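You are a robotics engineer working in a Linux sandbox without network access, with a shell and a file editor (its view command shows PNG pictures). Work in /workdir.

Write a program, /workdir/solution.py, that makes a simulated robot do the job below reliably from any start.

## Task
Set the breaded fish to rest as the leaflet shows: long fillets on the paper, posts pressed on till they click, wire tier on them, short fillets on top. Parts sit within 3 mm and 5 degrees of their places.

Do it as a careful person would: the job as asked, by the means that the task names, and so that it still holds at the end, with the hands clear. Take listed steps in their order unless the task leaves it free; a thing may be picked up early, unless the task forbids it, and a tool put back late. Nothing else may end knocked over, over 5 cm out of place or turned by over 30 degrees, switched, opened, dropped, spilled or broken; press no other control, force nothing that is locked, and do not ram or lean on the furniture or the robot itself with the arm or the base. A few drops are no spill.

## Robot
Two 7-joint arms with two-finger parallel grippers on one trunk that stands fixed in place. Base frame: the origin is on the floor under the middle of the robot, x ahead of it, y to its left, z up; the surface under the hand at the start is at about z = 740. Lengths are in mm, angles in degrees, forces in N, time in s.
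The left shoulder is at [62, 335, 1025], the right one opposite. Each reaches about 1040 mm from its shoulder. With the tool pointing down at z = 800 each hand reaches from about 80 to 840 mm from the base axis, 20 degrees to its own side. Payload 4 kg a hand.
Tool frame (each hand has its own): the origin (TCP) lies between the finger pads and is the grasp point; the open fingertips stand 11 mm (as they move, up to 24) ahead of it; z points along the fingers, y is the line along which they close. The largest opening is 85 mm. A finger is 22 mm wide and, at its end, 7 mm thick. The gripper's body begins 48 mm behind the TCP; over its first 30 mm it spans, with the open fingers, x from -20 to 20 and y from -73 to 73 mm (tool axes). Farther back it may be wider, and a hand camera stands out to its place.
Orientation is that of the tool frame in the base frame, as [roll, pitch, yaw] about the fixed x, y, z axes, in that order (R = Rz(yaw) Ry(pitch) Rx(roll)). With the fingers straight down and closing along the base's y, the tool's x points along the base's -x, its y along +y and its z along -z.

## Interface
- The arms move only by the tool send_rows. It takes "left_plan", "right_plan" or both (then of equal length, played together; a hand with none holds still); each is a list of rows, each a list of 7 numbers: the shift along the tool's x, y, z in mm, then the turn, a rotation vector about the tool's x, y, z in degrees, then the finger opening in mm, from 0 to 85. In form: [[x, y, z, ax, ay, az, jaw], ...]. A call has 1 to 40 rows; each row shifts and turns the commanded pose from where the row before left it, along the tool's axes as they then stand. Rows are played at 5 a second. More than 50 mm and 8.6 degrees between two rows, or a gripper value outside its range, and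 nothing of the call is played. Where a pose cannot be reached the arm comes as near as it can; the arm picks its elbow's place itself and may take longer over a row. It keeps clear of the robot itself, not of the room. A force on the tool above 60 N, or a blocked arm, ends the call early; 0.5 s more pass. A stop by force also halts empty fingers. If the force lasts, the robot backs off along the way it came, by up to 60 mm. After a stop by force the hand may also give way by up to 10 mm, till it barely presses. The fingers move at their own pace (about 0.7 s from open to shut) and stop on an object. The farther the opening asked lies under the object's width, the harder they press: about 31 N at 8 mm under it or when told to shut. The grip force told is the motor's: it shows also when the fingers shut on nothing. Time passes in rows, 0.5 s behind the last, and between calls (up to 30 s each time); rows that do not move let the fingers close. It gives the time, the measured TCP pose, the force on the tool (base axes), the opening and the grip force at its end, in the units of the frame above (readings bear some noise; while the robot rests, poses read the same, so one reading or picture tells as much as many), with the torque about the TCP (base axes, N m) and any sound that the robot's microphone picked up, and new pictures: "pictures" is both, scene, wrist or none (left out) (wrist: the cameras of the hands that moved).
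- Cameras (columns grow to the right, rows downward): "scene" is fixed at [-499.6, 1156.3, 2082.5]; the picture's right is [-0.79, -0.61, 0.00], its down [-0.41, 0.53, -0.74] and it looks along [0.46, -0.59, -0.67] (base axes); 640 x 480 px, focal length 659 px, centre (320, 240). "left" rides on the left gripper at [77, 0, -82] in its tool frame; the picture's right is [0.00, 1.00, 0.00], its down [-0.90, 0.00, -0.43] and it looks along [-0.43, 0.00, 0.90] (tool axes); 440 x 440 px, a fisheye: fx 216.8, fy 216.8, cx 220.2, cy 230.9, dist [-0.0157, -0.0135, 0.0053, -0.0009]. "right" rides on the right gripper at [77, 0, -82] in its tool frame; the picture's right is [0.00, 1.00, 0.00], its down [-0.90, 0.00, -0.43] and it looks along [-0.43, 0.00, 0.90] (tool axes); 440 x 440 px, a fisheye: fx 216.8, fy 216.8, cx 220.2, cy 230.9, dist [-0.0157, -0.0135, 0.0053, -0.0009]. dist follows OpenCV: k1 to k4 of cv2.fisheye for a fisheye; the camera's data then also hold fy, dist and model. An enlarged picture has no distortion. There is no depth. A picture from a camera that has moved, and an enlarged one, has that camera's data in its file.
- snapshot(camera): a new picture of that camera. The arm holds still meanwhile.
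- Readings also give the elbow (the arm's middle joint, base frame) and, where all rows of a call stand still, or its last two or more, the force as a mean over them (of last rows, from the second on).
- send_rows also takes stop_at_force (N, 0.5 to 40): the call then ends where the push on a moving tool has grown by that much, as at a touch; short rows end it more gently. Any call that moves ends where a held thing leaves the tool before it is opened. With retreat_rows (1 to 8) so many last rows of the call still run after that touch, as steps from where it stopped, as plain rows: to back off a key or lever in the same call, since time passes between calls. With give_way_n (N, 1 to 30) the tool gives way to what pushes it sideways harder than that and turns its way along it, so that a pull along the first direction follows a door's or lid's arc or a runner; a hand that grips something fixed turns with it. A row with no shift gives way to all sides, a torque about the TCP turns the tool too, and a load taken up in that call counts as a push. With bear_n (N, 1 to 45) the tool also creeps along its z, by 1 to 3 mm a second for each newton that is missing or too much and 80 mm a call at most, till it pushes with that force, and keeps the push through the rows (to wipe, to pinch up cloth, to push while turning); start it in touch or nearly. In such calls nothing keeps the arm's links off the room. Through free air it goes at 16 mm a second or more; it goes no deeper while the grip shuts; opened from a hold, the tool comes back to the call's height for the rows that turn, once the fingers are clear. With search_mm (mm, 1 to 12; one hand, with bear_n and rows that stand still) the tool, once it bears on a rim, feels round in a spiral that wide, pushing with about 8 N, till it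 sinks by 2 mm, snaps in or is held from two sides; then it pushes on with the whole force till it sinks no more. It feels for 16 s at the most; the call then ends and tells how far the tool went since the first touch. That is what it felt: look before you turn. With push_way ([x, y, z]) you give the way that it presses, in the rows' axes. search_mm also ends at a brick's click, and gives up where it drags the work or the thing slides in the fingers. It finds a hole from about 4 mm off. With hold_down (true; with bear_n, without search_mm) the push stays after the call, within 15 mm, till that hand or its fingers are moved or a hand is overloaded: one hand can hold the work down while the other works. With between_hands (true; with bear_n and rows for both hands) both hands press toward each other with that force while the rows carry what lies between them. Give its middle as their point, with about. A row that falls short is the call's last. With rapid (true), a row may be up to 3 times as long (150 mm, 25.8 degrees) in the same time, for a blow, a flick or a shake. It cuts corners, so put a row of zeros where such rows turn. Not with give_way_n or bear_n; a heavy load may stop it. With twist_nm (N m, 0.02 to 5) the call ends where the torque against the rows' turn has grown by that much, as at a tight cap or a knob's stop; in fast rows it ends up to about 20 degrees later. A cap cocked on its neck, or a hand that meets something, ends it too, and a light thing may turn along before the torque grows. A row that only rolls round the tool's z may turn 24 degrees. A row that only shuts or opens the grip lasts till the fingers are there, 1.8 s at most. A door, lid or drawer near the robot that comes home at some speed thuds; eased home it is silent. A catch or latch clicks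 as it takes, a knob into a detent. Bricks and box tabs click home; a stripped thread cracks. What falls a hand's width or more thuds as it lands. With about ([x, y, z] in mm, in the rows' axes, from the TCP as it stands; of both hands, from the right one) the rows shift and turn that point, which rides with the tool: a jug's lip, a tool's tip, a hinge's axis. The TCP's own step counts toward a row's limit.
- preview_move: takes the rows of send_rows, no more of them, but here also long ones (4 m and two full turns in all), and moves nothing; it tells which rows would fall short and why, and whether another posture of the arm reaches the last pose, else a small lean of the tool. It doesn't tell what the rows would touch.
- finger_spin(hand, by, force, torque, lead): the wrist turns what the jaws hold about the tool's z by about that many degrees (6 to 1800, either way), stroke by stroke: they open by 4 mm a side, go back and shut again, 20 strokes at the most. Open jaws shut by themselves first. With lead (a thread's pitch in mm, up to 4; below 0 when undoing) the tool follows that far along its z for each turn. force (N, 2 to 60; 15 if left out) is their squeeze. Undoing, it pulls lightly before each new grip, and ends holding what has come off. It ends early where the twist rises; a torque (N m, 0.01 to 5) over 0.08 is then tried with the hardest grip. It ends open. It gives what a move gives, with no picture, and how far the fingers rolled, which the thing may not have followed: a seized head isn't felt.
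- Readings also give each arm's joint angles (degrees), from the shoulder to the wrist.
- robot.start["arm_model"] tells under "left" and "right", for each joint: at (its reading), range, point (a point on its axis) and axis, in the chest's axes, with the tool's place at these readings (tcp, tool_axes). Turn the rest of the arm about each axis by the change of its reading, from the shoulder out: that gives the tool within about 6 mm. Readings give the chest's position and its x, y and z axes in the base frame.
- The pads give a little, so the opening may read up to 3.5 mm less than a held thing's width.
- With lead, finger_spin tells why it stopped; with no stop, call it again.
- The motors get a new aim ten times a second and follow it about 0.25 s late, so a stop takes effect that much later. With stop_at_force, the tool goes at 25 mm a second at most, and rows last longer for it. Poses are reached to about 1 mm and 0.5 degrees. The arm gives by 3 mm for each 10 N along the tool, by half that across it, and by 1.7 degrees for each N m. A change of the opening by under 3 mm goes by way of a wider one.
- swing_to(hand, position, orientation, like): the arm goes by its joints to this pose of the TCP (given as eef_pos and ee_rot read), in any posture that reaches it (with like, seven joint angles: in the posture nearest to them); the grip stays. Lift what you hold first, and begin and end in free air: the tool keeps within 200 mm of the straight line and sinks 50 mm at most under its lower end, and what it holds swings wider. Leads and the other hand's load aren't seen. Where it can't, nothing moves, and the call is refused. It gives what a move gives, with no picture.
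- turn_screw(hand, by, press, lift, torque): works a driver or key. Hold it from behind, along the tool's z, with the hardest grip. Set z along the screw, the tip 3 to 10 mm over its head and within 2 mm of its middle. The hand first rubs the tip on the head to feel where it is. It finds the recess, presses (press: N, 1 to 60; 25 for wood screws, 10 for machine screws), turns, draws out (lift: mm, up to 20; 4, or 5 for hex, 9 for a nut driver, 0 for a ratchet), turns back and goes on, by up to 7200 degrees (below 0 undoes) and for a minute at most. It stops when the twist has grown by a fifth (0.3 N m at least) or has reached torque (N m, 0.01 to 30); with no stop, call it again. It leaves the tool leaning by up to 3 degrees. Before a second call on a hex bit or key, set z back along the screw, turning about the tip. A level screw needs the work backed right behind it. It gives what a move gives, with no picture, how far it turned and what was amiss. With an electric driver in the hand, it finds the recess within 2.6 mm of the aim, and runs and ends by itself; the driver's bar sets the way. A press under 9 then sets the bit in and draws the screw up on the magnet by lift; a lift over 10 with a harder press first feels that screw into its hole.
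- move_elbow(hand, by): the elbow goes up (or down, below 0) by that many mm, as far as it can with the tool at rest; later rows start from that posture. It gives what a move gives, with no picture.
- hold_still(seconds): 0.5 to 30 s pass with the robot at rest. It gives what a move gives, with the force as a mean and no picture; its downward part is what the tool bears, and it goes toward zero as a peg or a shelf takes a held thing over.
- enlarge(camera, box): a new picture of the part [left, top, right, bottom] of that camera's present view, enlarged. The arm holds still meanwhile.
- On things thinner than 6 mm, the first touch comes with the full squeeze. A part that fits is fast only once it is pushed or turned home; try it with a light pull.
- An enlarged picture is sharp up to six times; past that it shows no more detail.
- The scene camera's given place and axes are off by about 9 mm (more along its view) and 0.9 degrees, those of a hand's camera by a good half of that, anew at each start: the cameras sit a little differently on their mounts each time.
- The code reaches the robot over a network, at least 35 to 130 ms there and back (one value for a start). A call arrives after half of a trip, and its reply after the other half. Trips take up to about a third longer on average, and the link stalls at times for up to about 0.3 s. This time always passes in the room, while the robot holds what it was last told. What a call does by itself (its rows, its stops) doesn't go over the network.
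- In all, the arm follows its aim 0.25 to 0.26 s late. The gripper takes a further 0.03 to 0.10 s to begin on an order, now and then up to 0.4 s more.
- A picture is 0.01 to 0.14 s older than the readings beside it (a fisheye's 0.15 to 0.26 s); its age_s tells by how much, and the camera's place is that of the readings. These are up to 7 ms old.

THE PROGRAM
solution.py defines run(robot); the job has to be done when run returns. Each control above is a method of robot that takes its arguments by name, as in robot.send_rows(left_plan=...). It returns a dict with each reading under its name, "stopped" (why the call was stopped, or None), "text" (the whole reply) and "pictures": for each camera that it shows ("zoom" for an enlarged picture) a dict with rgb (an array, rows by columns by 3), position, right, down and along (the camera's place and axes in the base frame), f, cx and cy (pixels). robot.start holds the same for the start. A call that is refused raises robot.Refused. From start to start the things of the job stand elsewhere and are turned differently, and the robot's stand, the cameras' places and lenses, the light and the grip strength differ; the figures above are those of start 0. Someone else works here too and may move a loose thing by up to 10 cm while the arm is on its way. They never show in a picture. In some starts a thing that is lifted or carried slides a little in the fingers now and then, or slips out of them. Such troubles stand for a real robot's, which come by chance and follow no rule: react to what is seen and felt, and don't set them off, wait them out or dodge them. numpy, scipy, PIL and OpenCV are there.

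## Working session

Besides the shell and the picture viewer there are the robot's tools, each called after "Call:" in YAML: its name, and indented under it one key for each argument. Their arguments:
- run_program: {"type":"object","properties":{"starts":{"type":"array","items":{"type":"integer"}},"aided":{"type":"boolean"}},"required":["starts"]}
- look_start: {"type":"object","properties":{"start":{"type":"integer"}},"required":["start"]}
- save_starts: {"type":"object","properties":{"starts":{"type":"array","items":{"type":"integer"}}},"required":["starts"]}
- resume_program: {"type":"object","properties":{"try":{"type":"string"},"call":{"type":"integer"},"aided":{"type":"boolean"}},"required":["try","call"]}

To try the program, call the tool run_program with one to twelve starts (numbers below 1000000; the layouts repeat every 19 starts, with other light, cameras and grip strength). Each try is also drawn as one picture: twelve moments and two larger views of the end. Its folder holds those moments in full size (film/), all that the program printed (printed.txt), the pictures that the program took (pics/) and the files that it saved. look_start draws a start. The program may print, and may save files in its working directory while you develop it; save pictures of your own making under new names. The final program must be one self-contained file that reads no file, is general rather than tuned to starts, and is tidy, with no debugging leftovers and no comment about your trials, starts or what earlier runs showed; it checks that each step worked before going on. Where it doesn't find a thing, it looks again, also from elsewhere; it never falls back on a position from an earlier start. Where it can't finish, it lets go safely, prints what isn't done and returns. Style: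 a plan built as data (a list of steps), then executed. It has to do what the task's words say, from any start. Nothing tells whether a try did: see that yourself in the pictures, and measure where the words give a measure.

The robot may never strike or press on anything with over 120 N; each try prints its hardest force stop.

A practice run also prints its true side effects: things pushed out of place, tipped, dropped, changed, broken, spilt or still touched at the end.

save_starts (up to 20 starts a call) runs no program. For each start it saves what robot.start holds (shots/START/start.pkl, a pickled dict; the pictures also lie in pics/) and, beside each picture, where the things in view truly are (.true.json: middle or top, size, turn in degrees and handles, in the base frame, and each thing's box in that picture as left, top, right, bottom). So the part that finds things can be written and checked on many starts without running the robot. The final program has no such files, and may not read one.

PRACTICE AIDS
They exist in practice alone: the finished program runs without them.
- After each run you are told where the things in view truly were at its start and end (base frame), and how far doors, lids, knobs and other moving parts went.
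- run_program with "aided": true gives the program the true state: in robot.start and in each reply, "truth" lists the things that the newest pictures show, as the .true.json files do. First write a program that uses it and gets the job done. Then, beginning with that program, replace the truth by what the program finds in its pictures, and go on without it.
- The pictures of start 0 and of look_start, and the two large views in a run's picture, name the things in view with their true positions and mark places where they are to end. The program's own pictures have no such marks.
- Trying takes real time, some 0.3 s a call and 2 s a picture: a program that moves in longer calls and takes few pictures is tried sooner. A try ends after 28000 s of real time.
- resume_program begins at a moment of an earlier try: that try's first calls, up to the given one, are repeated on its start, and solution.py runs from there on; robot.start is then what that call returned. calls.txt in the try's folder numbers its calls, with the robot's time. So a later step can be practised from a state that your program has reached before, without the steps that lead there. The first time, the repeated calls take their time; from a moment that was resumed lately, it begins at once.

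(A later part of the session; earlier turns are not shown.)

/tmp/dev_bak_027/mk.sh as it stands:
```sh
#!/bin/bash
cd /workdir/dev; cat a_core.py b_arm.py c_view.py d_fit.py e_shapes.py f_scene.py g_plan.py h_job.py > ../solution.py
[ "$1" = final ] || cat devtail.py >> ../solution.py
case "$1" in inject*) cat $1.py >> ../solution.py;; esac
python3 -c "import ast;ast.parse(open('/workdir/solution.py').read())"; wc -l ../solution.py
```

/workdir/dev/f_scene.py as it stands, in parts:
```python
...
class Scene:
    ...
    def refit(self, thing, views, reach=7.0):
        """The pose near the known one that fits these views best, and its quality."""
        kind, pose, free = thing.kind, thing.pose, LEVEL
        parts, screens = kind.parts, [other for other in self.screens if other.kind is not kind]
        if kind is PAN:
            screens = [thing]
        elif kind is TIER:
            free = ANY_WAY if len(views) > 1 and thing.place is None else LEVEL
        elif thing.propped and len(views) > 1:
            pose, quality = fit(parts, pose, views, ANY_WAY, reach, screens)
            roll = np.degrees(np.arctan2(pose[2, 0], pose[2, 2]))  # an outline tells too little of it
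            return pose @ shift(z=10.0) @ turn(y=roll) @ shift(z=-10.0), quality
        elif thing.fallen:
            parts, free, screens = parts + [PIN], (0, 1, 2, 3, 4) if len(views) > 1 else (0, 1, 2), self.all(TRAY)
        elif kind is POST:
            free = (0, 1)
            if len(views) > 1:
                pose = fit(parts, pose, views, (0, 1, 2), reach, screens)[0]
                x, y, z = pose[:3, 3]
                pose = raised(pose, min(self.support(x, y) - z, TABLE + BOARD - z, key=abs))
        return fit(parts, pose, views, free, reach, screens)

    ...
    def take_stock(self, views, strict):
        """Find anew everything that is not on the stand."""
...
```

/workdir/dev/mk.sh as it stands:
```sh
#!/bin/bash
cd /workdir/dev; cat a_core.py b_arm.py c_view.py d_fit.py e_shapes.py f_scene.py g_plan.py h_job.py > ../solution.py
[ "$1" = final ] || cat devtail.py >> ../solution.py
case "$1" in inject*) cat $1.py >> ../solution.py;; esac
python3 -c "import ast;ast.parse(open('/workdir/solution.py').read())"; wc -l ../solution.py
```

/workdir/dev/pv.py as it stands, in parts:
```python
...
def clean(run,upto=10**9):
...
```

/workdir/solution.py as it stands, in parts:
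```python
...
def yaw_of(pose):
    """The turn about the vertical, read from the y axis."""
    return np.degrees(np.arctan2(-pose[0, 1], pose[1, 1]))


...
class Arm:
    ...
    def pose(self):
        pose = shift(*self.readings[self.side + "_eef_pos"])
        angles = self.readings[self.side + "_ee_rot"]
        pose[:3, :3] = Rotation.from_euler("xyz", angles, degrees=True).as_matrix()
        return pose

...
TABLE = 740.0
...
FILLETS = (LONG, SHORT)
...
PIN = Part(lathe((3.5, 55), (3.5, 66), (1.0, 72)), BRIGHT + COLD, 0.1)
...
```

```bash
cd /workdir/dev; cat h_job.py | head -420
```

```text
# ---------------------------------------------------------------- doing the job

# Where the hands look from: x, y, z, yaw and lean. The close rounds take turns for what the first one missed.
FIRST_ROUND = [
    (400, -465, 960, 20, 0), (580, -465, 1000, 180, 15), (580, -220, 1000, 180, 15), (400, -220, 960, -20, 0),
    (400, 570, 960, -5, 0), (580, 560, 1000, 180, 15), (580, 300, 1000, 180, 15), (580, 40, 1000, 180, 15),
    (400, 40, 960, 0, 0), (410, 350, 960, 43, 0)]
SIDESTEPS = [(0, 0, 0, 0, 0), (-30, 70, 20, 0, 0), (-30, 140, -10, 0, 0)]
CLOSE_ROUNDS = [[(x, y, 910, yaw, 15) for y in range(first, 600, 160) for x in xs]
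                for first, xs, yaw in ((-410, (350, 510, 670), 90), (-490, (310, 460, 610), -90))]
OVERLOOK = shift(400.0, -260.0, 1060.0) @ pointing(60.0)  # where the right hand ends, while the left one is parked
NEAR = 50.0  # the height of the last look before the fingers go down
DROOP = 3.0  # by about this angle the tier sags when it hangs by one handle


class Lost(Trouble):
    """A thing is not where it should be; the table has to be looked over again."""


@dataclass
class Held:
    arm: Arm
    thing: Thing      # its pose is where it was taken from
    load: np.ndarray  # its pose in the tool frame

    @property
    def gone(self):
        return self.arm.width < self.thing.kind.width - 7.0

    @property
    def handles(self):
        """Of the tier: the frames of the held handle and of the far one in the tool frame, x toward the far one."""
        near = self.load @ turn(z=180.0 * (inverse(self.load)[0, 3] > 0.0)) @ shift(-140.0, 0.0, 36.0)
        return near, near @ shift(x=280.0)

    def dip(self, angle):
        """The turn about the held handle, in the tool frame, that lowers the far end of the tier."""
        return self.handles[0] @ turn(y=angle) @ inverse(self.handles[0])


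class Job:
    """The steps of the job. Each returns whether its aim is now met, and may be called again."""

    def __init__(self, robot):
        readings = dict(robot.start)
        self.arms = [Arm(robot, side, readings) for side in ("right", "left")]
        self.scene, self.views, self.held = Scene(), [], None
        self.sidesteps, self.close_rounds = itertools.cycle(SIDESTEPS), itertools.cycle(CLOSE_ROUNDS)
        self.lost = False     # whether the table has to be looked over again
        self.brushed = False  # whether the tier may have moved the pan or the long fillets
        self.shelf = None     # where the tier lay before it was first taken

    # -- moving

    def holds(self, arm):
        return self.held if self.held and self.held.arm is arm else None

    def other(self, arm):
        return self.arms[arm is self.arms[0]]

    def surroundings(self, arm):
        """The scene that an arm has to keep clear of, with what the other arm holds."""
        held = self.holds(self.other(arm))
        return Scene(self.scene.things + ([Thing(held.thing.kind, held.arm.pose @ held.load)] if held else []))

    def travel(self, arm, goal):
        """Take the hand, and what it holds, over all things and round the leaflet to a pose."""
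        held = self.holds(arm)
        cloud, load = hand_cloud(round(max(arm.jaw, arm.width))), held and held.load
        if held:
            cloud = np.concatenate([cloud, apply(load, held.thing.kind.cloud)])
        tier = held and held.thing.kind is TIER
        manner = dict(pace=20.0 if tier else 30.0 if held else 45.0, load=load, mind=self.mind_tier if tier else None)
        if apart(arm.aim, goal) < 15.0 and mismatch(arm.aim, goal)[1] < 12.0:
            return arm.move(goal, **manner)
        scene, other = self.surroundings(arm), self.other(arm)
        relief, ceiling = scene.relief(spare=5.0), scene.ceiling + (20.0 if tier else 0.0)

        def lifted(pose):
            return raised(pose, max(ceiling - apply(pose, cloud)[:, 2].min(), 0.0))

        ends = [lifted(arm.aim), lifted(goal)]
        upright = ends if tier else [lifted(shift(*end[:3, 3]) @ pointing(yaw_of(end))) for end in ends]
        routes = []
        for share, (extra, middles) in itertools.product((0.0, 0.25, 0.5, 0.8), ((0.0, ends), (0.1, upright))):
            vias = [shift(*(share * ([440.0, 150.0 * arm.outward] - pose[:2, 3])), 30.0 * share) @ pose
                    for pose in middles]
            route = [ends[0], *vias, ends[1]]
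            way = [pose for start, end in legs(route) for pose in arm.way(start, end, load)[1:]][:-1]
            if not any(relief.hits(apply(pose, cloud)) for pose in way):
                pinch = min([0.0] + [min(arm.room(pose), arm.gap(pose, other, other.aim) - 170.0) for pose in way])
                routes.append((pinch - share - extra, route))
                if pinch == 0.0:
                    break
        if not routes:
            raise Trouble(f"no free way for the {arm.side} hand")
        stops = [arm.aim, *max(routes, key=lambda route: route[0])[1], goal]
        arm.move(*(end for _, end in legs(stops)), **manner)

    def go(self, arm, goal):
        """Travel once the other arm, if it is idle, is out of the way."""
        other = self.other(arm)
        if not self.holds(other) and apart(other.aim, other.park) > 20.0:
            self.park(other)
        self.travel(arm, goal)

    def park(self, arm):
        self.travel(arm, arm.park)
        arm.straighten()

    def free(self, arm, poses):
        """Those of the poses at which the hand can stand in free air."""
        scene, other = self.surroundings(arm), self.other(arm)
        relief, lowest = scene.relief(spare=12.0), scene.ceiling + (55.0 if self.holds(arm) else 15.0)
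        waiting = other.aim if self.holds(other) else other.park
        return [pose for pose in poses if pose[2, 3] > lowest and arm.room(pose) > 2.0
                and arm.gap(pose, other, waiting) > 240.0 and relief.admits(pose, OPEN)]

    def look(self, arm, pose):
        if not self.holds(arm):
            arm.jaw = OPEN
        self.go(arm, pose)
        return arm.snapshot()

    # -- looking

    def look_round(self, stations):
        views = []
        for x, y, z, yaw, lean in stations:
            arm = self.arms[int(y > 0)]
            views += [self.look(arm, pose) for pose in self.free(arm, [shift(x, y, z) @ pointing(yaw, lean)])]
        return views

    def get_ready(self):
        for arm in self.arms:
            arm.jaw = OPEN
            arm.straighten()
            self.park(arm)
        return True

    def find_fixtures(self):
        """Find the pan and the leaflet, roughly; where that fails, the next try looks from a little aside."""
        self.views = self.look_round(np.add(FIRST_ROUND, next(self.sidesteps)))
        for kind in (PAN, LEAFLET):
            if not self.scene.find_large(kind, self.views):
                raise Trouble(f"the {kind.name} was not found")
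        leaflet = self.scene.one(LEAFLET)
        leaflet.pose = leaflet.pose @ shift(y=-15.0)  # a margin, till the cameras are calibrated
        return True

    def views_round(self, arm, point, count):
        """Views of a point in ways that differ as much as may be."""
        aims = point, point + 80.0 * unit((arm.shoulder - point) * [1, 1, 0])
        looks = itertools.product(aims, range(0, 360, 30), (-12, 5, 22, 40), (210, 260, 320))
        poses = self.free(arm, [arm.looking(*look) for look in looks])
        if len(poses) < count:
            raise Trouble("there is no place to look from")
        cameras = np.array(poses) @ arm.eye
        marks = np.hstack([cameras[:, :3, 0], cameras[:, :3, 3] / [250.0, 250.0, 80.0]])
        chosen = [cameras[:, 2, 2].argmin()]
        while len(chosen) < count:
            chosen.append(np.linalg.norm(marks[:, None] - marks[chosen], axis=2).min(1).argmax())
        return [self.look(arm, poses[index]) for index in sorted(chosen, key=lambda i: arm.posture(poses[i])[1])]

    def calibrate_camera(self, number):
        arm, pan = self.arms[number], self.scene.one(PAN)
        views = self.views_round(arm, apply(pan.pose, PAPER * UP), 8)
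        earlier = [view for view in self.views if view.arm is arm and apart(view.camera, pan.pose) < 350.0]
        if not calibrate(arm, earlier + views, pan):
            self.views = []
            self.scene.find_large(PAN, views[-2:], around(pan.pose, 330.0))
            raise Trouble("the views of the pan do not agree")
        return True

    def find_parts(self):
        """Find the parts that are not yet on the stand, looking again from nearer for what is missing."""
        scene = self.scene
        views, self.views = self.views or self.look_round(FIRST_ROUND), []
        scene.take_stock(views, strict=True)
        if scene.missing:
            scene.take_stock(views + self.look_round(next(self.close_rounds)), strict=False)
        if scene.missing:
            print("Not in sight: " + ", ".join(kind.name for kind in scene.missing))
        self.lost = False
        return not scene.missing

    def side_views(self, arm, point, distances=(280, 340)):
        """Two views of a point from directions well apart."""
        looks = itertools.product(range(0, 360, 30), (-15, 10, 35, 55), distances)
        poses = self.free(arm, [arm.looking(point, *look) for look in looks])
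        if len(poses) < 2:
            raise Trouble("there is no place to look from")
        sights = np.array([(pose @ arm.eye)[:3, 2] for pose in poses])
        rolls = np.array([arm.posture(pose)[1] for pose in poses])
        effort = 3.0 * np.abs(sights @ sights.T - 0.7) + sights[:, 2] + sights[:, None, 2]
        effort += (np.abs(rolls - arm.joints[6])[:, None] + np.abs(rolls - rolls[:, None])) / 900.0
        return [self.look(arm, poses[index]) for index in np.unravel_index(effort.argmin(), effort.shape)]

    def watch(self, thing, arm):
        """Bring a thing's pose up to date, from where the hand is or else from higher up. Returns the views."""
        views = [arm.snapshot()]
        if not self.scene.confirm(thing, views):
            views = self.side_views(arm, thing.pose[:3, 3])
            if not self.scene.follow(thing, views):
                raise self.give_up(thing)
        return views

    def give_up(self, thing):
        self.scene.things.remove(thing)
        self.scene.doubted.append(thing)
        return Lost(f"a {thing.kind.name} is not where it was")

    def check_stand(self, arm, views):
        """See by the pan, or by the tier once that is on, that the stand has not moved; else measure it anew."""
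        scene = self.scene
        mark = scene.one(TIER, 0) or scene.one(PAN)
        known = mark.pose
        pose, quality = scene.refit(mark, views, 4.0)
        if quality > mark.kind.sure and stray(mark.kind, pose, known) < 2.5:
            pose = towards(known, known, pose, 0.15)
        elif scene.follow(mark, self.side_views(arm, known[:3, 3])):
            scene.confirm(mark, self.views_round(arm, mark.pose[:3, 3], 4))
            pose, mark.pose = mark.pose, known
        else:
            raise Trouble(f"the {mark.kind.name} is not to be seen")
        if mark.kind is TIER and stray(TIER, pose, known) < 5.0:
            mark.pose = pose
        else:
            scene.move_stand(pose @ inverse(known))

    # -- taking and setting down

    def choose(self, kind, place):
        """The part for a place and its next move, or a fillet that has to make way for a post."""
        scene = self.scene
        things = [thing for thing in scene.all(kind) if thing.place == place]
        things = things or [thing for thing in scene.all(kind) if thing.place is None]
        if not things:
            raise Lost(f"no {kind.name} is in sight")
        planners = [Planner(scene, self.arms, thing) for thing in things]
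        options = [(planner.best(place), planner.thing) for planner in planners]
        if kind in FILLETS and not any(move for move, _ in options):
            options = [(planner.drag(), planner.thing) for planner in planners]
        if kind is POST and not any(move for move, _ in options):
            gap = cKDTree(np.concatenate([post.cloud for post in things])).query
            options = [(Planner(scene, self.arms, fillet).aside(), fillet)
                       for fillet in scene.all(*FILLETS) if gap(fillet.cloud)[0].min() < 20.0]
        options = [option for option in options if option[0]]
        if not options:
            raise Lost(f"the hands cannot get at a {kind.name}")
        in_the_way = [thing for thing in things if thing.propped or scene.one(PAN).covers(thing.pose[:3, 3], 175, 120)]
        return min(options, key=lambda option: option[0].cost - 30.0 * (option[1] in in_the_way))

    def approach(self, thing, move):
        """Bring the hand over its grip, looking on the way. False if the move no longer suits what is seen."""
        scene, arm, planned = self.scene, move.arm, thing.pose
        views = self.side_views(arm, planned[:3, 3], (200, 250)) if thing.fallen else []
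        for height in (max(scene.ceiling - planned[2, 3], NEAR) + 20.0, NEAR):
            arm.jaw = move.jaw
            self.go(arm, raised(thing.pose @ move.grip, height))
            views += self.watch(thing, arm)
            distance, angle = mismatch(planned, thing.pose)
            if distance > 8.0 or angle > 10.0 or not scene.relief(thing, 0.0).admits(thing.pose @ move.grip, move.jaw):
                return False
        if thing.kind not in FILLETS:
            pose, quality = scene.refit(thing, views, 4.0)
            thing.pose = pose if quality > thing.kind.sure - 0.1 else thing.pose
        if apart(arm.aim, thing.pose @ move.grip) > 5.0:
            arm.jaw = move.jaw
            self.go(arm, raised(thing.pose @ move.grip, NEAR))
        arm.ease(thing.pose @ move.grip, (40.0, 32.0))
        return True

    def take(self, thing, move):
        """Grip the thing and lift it. False if the move has to be planned anew."""
        arm, kind = move.arm, thing.kind
        if not self.approach(thing, move):
            return False
        tool = thing.pose @ move.grip
        if arm.lower(arm.pose[2, 3] - tool[2, 3], 5.0)["stopped"]:
            if arm.pose[2, 3] > tool[2, 3] + 3.0:
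                self.scene.snags.append(tool)
                raise Lost("the fingers came down on something")
            arm.move(raised(arm.aim, 3.5))
        arm.grip(max(kind.width - 16.0, 0.0))
        if abs(arm.width - kind.width) > 6.0:
            self.scene.doubted.append(replace(thing))
            raise Lost(f"the fingers did not close on a {kind.name}")
        self.scene.things.remove(thing)
        self.held = Held(arm, thing, inverse(arm.pose) @ thing.pose)
        if kind is POST:
            self.held.load[1, 3] = 0.0
        if kind is TIER:
            self.held.load = self.held.dip(DROOP) @ self.held.load
        arm.move(raised(arm.aim, 25.0), pace=10.0)
        if arm.weight > (7.0 if kind is TIER else 3.0):
            self.scene.snags.append(tool)
            raise Lost(f"something else came up with a {kind.name}")
        return True

    def see_load(self, views, reach=8.0):
        """Measure how the thing lies in the fingers."""
        arm, kind, load = self.held.arm, self.held.thing.kind, self.held.load
        if self.held.gone:
            raise Lost(f"a {kind.name} slipped out of the fingers")
        if kind is POST:
            tool, quality = fit([replace(FOOT, points=apply(load, FOOT.points))], arm.pose, views, (0, 1), 6.0)
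            pose = tool @ load
        else:
            pose, quality = self.scene.refit(Thing(kind, arm.pose @ load), views, reach)
        if quality > kind.sure:
            self.held.load = inverse(arm.pose) @ pose
        elif kind is TIER:
            raise Trouble("the tier does not hang as it should")

    def carry(self, spot, height):
        """Bring the load to a height over a spot on the pan."""
        self.go(self.held.arm, raised(self.over(spot), height))

    def over(self, spot):
        """The tool's pose that puts the load on a spot on the pan."""
        return self.scene.one(PAN).pose @ spot @ inverse(self.held.load)

    def show(self, spot):
        """Hold the load high over a spot, and measure both it and the pan."""
        self.carry(spot, max(self.scene.ceiling - TABLE - spot[2, 3], NEAR))
        views = [self.held.arm.snapshot()]
        self.see_load(views)
        self.check_stand(self.held.arm, views)

    def let_go(self, place):
        """Open the fingers, lift the hand and note where the thing was left."""
        arm, thing = self.held.arm, self.held.thing
        thing.pose, thing.place, self.held = arm.pose @ self.held.load, place, None
        self.scene.things.append(thing)
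        arm.grip(LET_GO[thing.kind])
        arm.move(raised(arm.aim, NEAR), pace=15.0)

    def set_aside(self, thing, move):
        """Take a thing to a spot where it need not lie exactly."""
        if self.take(thing, move):
            thing.pose = self.scene.one(PAN).pose @ move.spot
            self.put_back()

    # -- fillets

    def drag(self, fillet, move):
        """Slide a fillet along with a fingertip on its back."""
        arm, step = move.arm, (self.scene.one(PAN).pose @ move.spot - fillet.pose)[:3, 3]
        if self.approach(fillet, move):
            if not arm.lower(40.0, 3.0)["stopped"]:
                raise Lost("the fingers did not find the fillet")
            start, count = arm.pose, int(np.linalg.norm(step) / 4.0) + 1
            arm.bear(4.0, [step * max(i, 0) / count for i in range(-2, count + 1)])
            fillet.pose = shift(*(arm.pose - start)[:2, 3]) @ fillet.pose
            arm.move(raised(arm.aim, 2 * NEAR), pace=20.0)
            arm.grip(OPEN)
            self.watch(fillet, arm)

    def move_fillet(self, fillet, move, place):
        arm = move.arm
        if not move.jaw:
            return self.drag(fillet, move)
        if not self.take(fillet, move):
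            return
        self.show(move.spot)
        self.carry(move.spot, 20.0)
        self.see_load([arm.snapshot()])
        arm.ease(self.over(move.spot), (13.0, 8.0, 4.0))
        if not arm.lower(12.0, 3.0)["stopped"]:
            raise Lost("the fillet did not come to rest where it should")
        self.let_go(place if move.final else None)
        fillet.laid += move.final
        fillet.pose = flat(*fillet.pose[:2, 3], TABLE + move.spot[2, 3], yaw_of(fillet.pose))
        arm.jaw = OPEN
        arm.move(raised(arm.aim, 25.0))
        self.watch(fillet, arm)

    def sits(self, fillet, slack):
        """Whether a fillet is where it belongs, with more to spare the less often it has been laid."""
        if not fillet:
            return False
        distance, angle = mismatch(fillet.pose, self.scene.one(PAN).pose @ self.scene.spot(fillet.kind, fillet.place))
        return distance < min(1.1 + 0.3 * fillet.laid + slack, 2.5) and angle < 3.2

    def lay_fillet(self, kind, place, slack=0.0):
        if not self.sits(self.scene.one(kind, place), slack):
            move, fillet = self.choose(kind, place)
            self.move_fillet(fillet, move, place)
        return self.sits(self.scene.one(kind, place), slack)

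    def check_fillets(self, kind):
        """Look once more at a whole layer, and lay again what has moved."""
        pan = self.scene.one(PAN)
        arm = min(self.arms, key=lambda each: apart(each.aim, pan.pose))
        views = self.side_views(arm, apply(pan.pose, self.scene.spot(kind, 0)[2, 3] * UP), (220, 270))
        self.check_stand(arm, views)
        for fillet in self.scene.all(kind):
            if not self.scene.follow(fillet, views):
                raise self.give_up(fillet)
        return all(self.lay_fillet(kind, place, 0.7) for place in range(len(SLOTS)))

    def make_room(self):
        """Take short fillets that the stand would hem in over to the tray."""
        scene = self.scene
        stand = [(POST, number) for number in range(len(STUDS))] + [(TIER, 0)]
        built = Scene(Thing(kind, scene.one(PAN).pose @ scene.spot(kind, place), place) for kind, place in stand)
        built.things += scene.all(PAN, TRAY, LEAFLET, SHORT)
        for fillet in scene.all(SHORT):
            middle = fillet.pose[:3, 3]
            near = scene.one(PAN).covers(middle, 250, 190) and not scene.one(TRAY).covers(middle, 157, 170)
            if near and not Planner(built, self.arms, fillet).best(3):
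                planner = Planner(scene, self.arms, fillet)
                move = planner.aside() or planner.drag()
                if move:
                    self.move_fillet(fillet, move, None)
                    return False
        return True

    # -- posts
```

```bash
cd /workdir/dev; cat h_job.py | tail -n +421
```

```text
    def push_home(self, stud):
        """Lower the held post on its stud and press. True once it has clicked, or holds against a light pull."""
        arm, seat = self.held.arm, self.over(stud)
        self.carry(stud, 32.0)
        arm.ease(seat, (26.0, 21.0, 18.0))
        told = arm.lower(24.0, 4.0)["text"]
        if arm.pose[2, 3] > seat[2, 3] + 6.0:
            told += arm.bear(12.0, np.zeros((5, 3)), search_mm=6.0)["text"]
        for force in (18.0, 28.0):
            if "snap" not in told and arm.pose[2, 3] < seat[2, 3] + 6.0:
                told += arm.bear(force, np.zeros((4, 3)))["text"]
        return "snap" in told or bool(arm.lower(-6.0, 2.5)["stopped"])

    def press_post(self, place):
        move, thing = self.choose(POST, place)
        if thing.kind is not POST:
            self.move_fillet(thing, move, None)
        elif not move.final:
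            self.set_aside(thing, move)
        elif self.take(thing, move):
            for _ in range(3):
                self.show(shift(*(-0.8 * move.spot[:2, 3])) @ move.spot)
                if self.push_home(move.spot):
                    self.let_go(place)
                    thing.pose = self.scene.one(PAN).pose @ move.spot
                    return True
            raise Trouble("a post did not click")
        return False

    # -- the tier

    def mind_tier(self):
        """Where the tier has swung down, roll the hand after it till the pads lie flat, and lift it level again."""
        held, swings = self.held, 0
        arm, level, far = held.arm, held.arm.aim, held.handles[1] @ shift(z=-36.0)
        while swings < 3 and not held.gone and (arm.width > TIER.width + 1.3 or arm.torque < 0.25):
            swings += 1
            for _ in range(12):
                pads_flat = arm.width < TIER.width + 0.3
                arm.move(arm.aim @ held.dip(3.0))
                if pads_flat:
                    break
            backed_off = shift(*(1.3 * ((arm.aim - level) @ far)[:2, 3]), 15.0) @ level
            arm.move(backed_off, level, pace=8.0, load=far)
        if swings:
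            raise Trouble("the tier swung down in the fingers")

    def uncover(self):
        """Check the pan and the long fillets again, after taking the tier back if it lies over them."""
        pan, tier = self.scene.one(PAN), self.scene.one(TIER)
        if not tier:
            raise Lost("the tier is not in sight")
        if apart(tier.pose, pan.pose) > 250.0 or apart(tier.pose, self.shelf) < 40.0:
            self.brushed = not self.check_fillets(LONG)
            return
        move = Planner(self.scene, self.arms, tier).tier_move(inverse(pan.pose) @ self.shelf)
        self.brushed = bool(move)
        if move:
            self.set_aside(tier, move)

    def seat_tier(self):
        """One hand carries the tier by a handle while the other one watches its far end."""
        if self.brushed:
            self.uncover()
            return False
        move, tier = self.choose(TIER, 0)
        arm, other, seat = move.arm, self.other(move.arm), self.scene.one(PAN).pose @ move.spot
        self.shelf = tier.pose if self.shelf is None else self.shelf
        if not self.take(tier, move):
            return False
        self.brushed = True
        self.carry(move.spot, NEAR)
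        far_end = (arm.pose @ self.held.handles[1])[:3, 3]
        self.see_load(self.side_views(other, far_end, (220, 280)) + [arm.snapshot()], 14.0)
        self.travel(arm, raised(self.over(move.spot), 36.0))
        self.see_load([other.snapshot(), arm.snapshot()])
        arm.ease(self.over(move.spot), (31.0, 27.0, 24.0))
        arm.lower(30.0, 6.0)
        self.let_go(None)
        views = [arm.snapshot()] + self.side_views(other, far_end - NEAR * UP, (220, 280))
        tier.pose, quality = self.scene.refit(Thing(TIER, seat), views, 12.0)
        distance, angle = mismatch(tier.pose, seat)
        if quality < TIER.sure or distance > 3.5 or angle > 2.5:
            raise Lost("the tier does not sit on the posts")
        tier.pose, tier.place = flat(*tier.pose[:2, 3], seat[2, 3], yaw_of(tier.pose)), 0
        return True

    # -- ending and recovering

    def hands_clear(self):
        self.go(self.arms[0], OVERLOOK)
        return True

    def put_back(self):
        """Set what is held down where it came from, or, if the way there fails, where the hand is."""
        held = self.held
        for _ in range(4):
            if not held.gone:
                with suppress(Trouble, held.arm.robot.Refused):
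                    self.go(held.arm, raised(held.thing.pose, 25.0) @ inverse(held.load))
                    break
        if held.gone:
            self.lost, self.held = True, None
        else:
            held.arm.lower(held.arm.pose[2, 3] - TABLE - 15.0, 4.0)
            self.let_go(None)

    def recover(self):
        """Put back what is held, open the fingers and lift the hands."""
        if self.held:
            self.put_back()
        for arm in self.arms:
            if arm.pose[2, 3] < self.scene.ceiling + 25.0:
                arm.grip(arm.width + 8.0 * (arm.jaw < arm.width - 3.0))
                arm.move(raised(arm.aim, self.scene.ceiling + 30.0 - arm.pose[2, 3]), pace=20.0)
            if arm.flipped:
                arm.move(raised(arm.aim, 80.0))
                arm.straighten()


@dataclass
class Step:
    aim: str
    action: object
    arguments: tuple = ()
    tries: int = 12


PLAN = [
    Step("get the arms ready", Job.get_ready),
    Step("find the pan and the leaflet", Job.find_fixtures, tries=3),
    *(Step(f"calibrate camera {number + 1} on the pan", Job.calibrate_camera, (number,), 4) for number in range(2)),
    Step("find the tray and the parts", Job.find_parts, tries=3),
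    *(Step(f"lay long fillet {place + 1} on the paper", Job.lay_fillet, (LONG, place)) for place in range(4)),
    Step("check the long fillets", Job.check_fillets, (LONG,)),
    Step("make room round the pan", Job.make_room),
    *(Step(f"press post {place + 1} on till it clicks", Job.press_post, (place,)) for place in range(4)),
    Step("check the long fillets before they are covered", Job.check_fillets, (LONG,)),
    Step("set the wire tier on the posts", Job.seat_tier, tries=20),
    *(Step(f"lay short fillet {place + 1} on the tier", Job.lay_fillet, (SHORT, place)) for place in range(4)),
    Step("check the short fillets", Job.check_fillets, (SHORT,)),
    Step("take the hands away", Job.hands_clear),
]


def carry_out(job, step, refused):
    """Try a step till its aim is met. Returns whether it is."""
    for _ in range(step.tries):
        try:
            if job.lost and step.action is not Job.find_parts:
                job.find_parts()
            if step.action(job, *step.arguments):
                return True
        except (Trouble, refused) as trouble:
            print(f"{step.aim}: {trouble}")
            job.lost |= isinstance(trouble, Lost)
            with suppress(Trouble, refused):
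                job.recover()
    return False


def run(robot):
    job = Job(robot)
    for number, step in enumerate(PLAN):
        if not carry_out(job, step, robot.Refused):
            with suppress(Trouble, robot.Refused):
                job.hands_clear()
            print(f"Not done: {step.aim}, and the {len(PLAN) - number - 1} steps after it.")
            return
    print("The fish is set to rest.")
```

```bash
cd /workdir/dev; python3 - <<'E'
s=open('f_scene.py').read()
old="""        elif thing.fallen:
            parts, free, screens = parts + [PIN]"""
new="""        elif kind in FILLETS and pose[2, 3] < TABLE + 3.0:
            parts = [replace(parts[0], shade=1.4)]  # its shaded sides merge with the wood
        elif thing.fallen:
            parts, free, screens = parts + [PIN]"""
assert s.count(old)==1
open('f_scene.py','w').write(s.replace(old,new))
E
./mk.sh final; awk 'length>120' ../solution.py; cat pv.py
cat > /tmp/v2.py <<'E'
import sys; sys.path.insert(0,'/workdir/dev')
from pv import *
sc,first,views=clean('027_start292',400)
sc.take_stock(first,True)
for t in sc.things: print(t.kind.name, t.pose[:3,3].round(1), round(yaw_of(t.pose),1))
print(sc.missing and [k.name for k in sc.missing])
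E
export OMP_NUM_THREADS=1 OPENBLAS_NUM_THREADS=1; timeout 550 python3 -u /tmp/v2.py
```

```text
1838 ../solution.py
"""views from the pics/ of a clean run (fingers taken as open), calibrated offline"""
from an import *
import json,os
def clean(run,upto=10**9):
    st=pickle.load(open('/workdir/shots/0/start.pkl','rb')); rb=types.SimpleNamespace(start=st)
    arms={s:types.SimpleNamespace(side=s,eye=Arm(rb,s,dict(st)).eye,width=85.) for s in ('right','left')}; views=[]
    for f in sorted(glob.glob(f'/workdir/runs/{run}/pics/*t.json'),key=lambda f:int(os.path.basename(f).split('_')[0])):
        n,side=os.path.basename(f)[:-5].split('_'); n=int(n)
        if n==0 or n>upto: continue
        p=json.load(open(f)); p['rgb']=cv2.imread(f[:-4]+'png')[...,::-1].copy(); a=arms[side]
        cam=shift(*p['position'])@turn(*Rotation.from_matrix(np.stack([p['right'],p['down'],p['along']],1)).as_rotvec(degrees=True))
        a.pose=cam@inverse(a.eye); v=View(p,a); v.call=n; views.append(v)
    k=next(i for i in range(1,30) if views[i].arm.side=='right' and views[i-1].arm.side=='left')
    sc=Scene(); first=views[:k]; sc.find_large(PAN,first); sc.find_large(LEAFLET,first); pan=sc.one(PAN)
    for i,a in enumerate(arms.values()):
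        assert calibrate(a,[v for v in first if v.arm is a and apart(v.camera,pan.pose)<350]+views[k+8*i:k+8*i+8],pan)
    return sc,first,views
def crop(v,p,r=60,s=3):
    u=v.project(np.array(p,float)).astype(int); im=np.pad(v.rgb,((r,r),(r,r),(0,0)))[u[1]:u[1]+2*r,u[0]:u[0]+2*r]
    im=cv2.resize(im,None,fx=s,fy=s,interpolation=cv2.INTER_CUBIC); cv2.putText(im,str(v.call),(5,22),0,.7,(0,0,255),2); return im
def sheet(ims,n=4,f='a'):
    while len(ims)%n: ims.append(ims[0]*0)
    cv2.imwrite(f'/workdir/my/{f}.png',np.vstack([np.hstack(ims[i:i+n]) for i in range(0,len(ims),n)])[...,::-1])
pan [598.5  60.6 740. ] -86.0
leaflet [813.2  25.9 740. ] -93.3
tray [ 559.5 -297.3  740. ] -90.1
tier [557.6 489.6 747.6] -103.9
long fillet [ 640.7 -493.5  740. ] 98.8
long fillet [ 653.8 -388.8  752. ] 121.0
short fillet [ 421.1 -471.6  740. ] -82.9
long fillet [ 655.9 -246.4  752. ] 67.2
long fillet [ 489.4 -294.8  752. ] -128.8
short fillet [ 471.3 -401.6  752. ] 92.9
short fillet [ 479.8 -196.7  752. ] -89.3
short fillet [403.3 -61.8 740. ] -9.7
post [405. 151. 740.] -0.0
post [403. 335. 748.] -0.0
post [748.  221.3 740. ] -0.0
post [744.7 285.1 740. ] -0.0
[]
```

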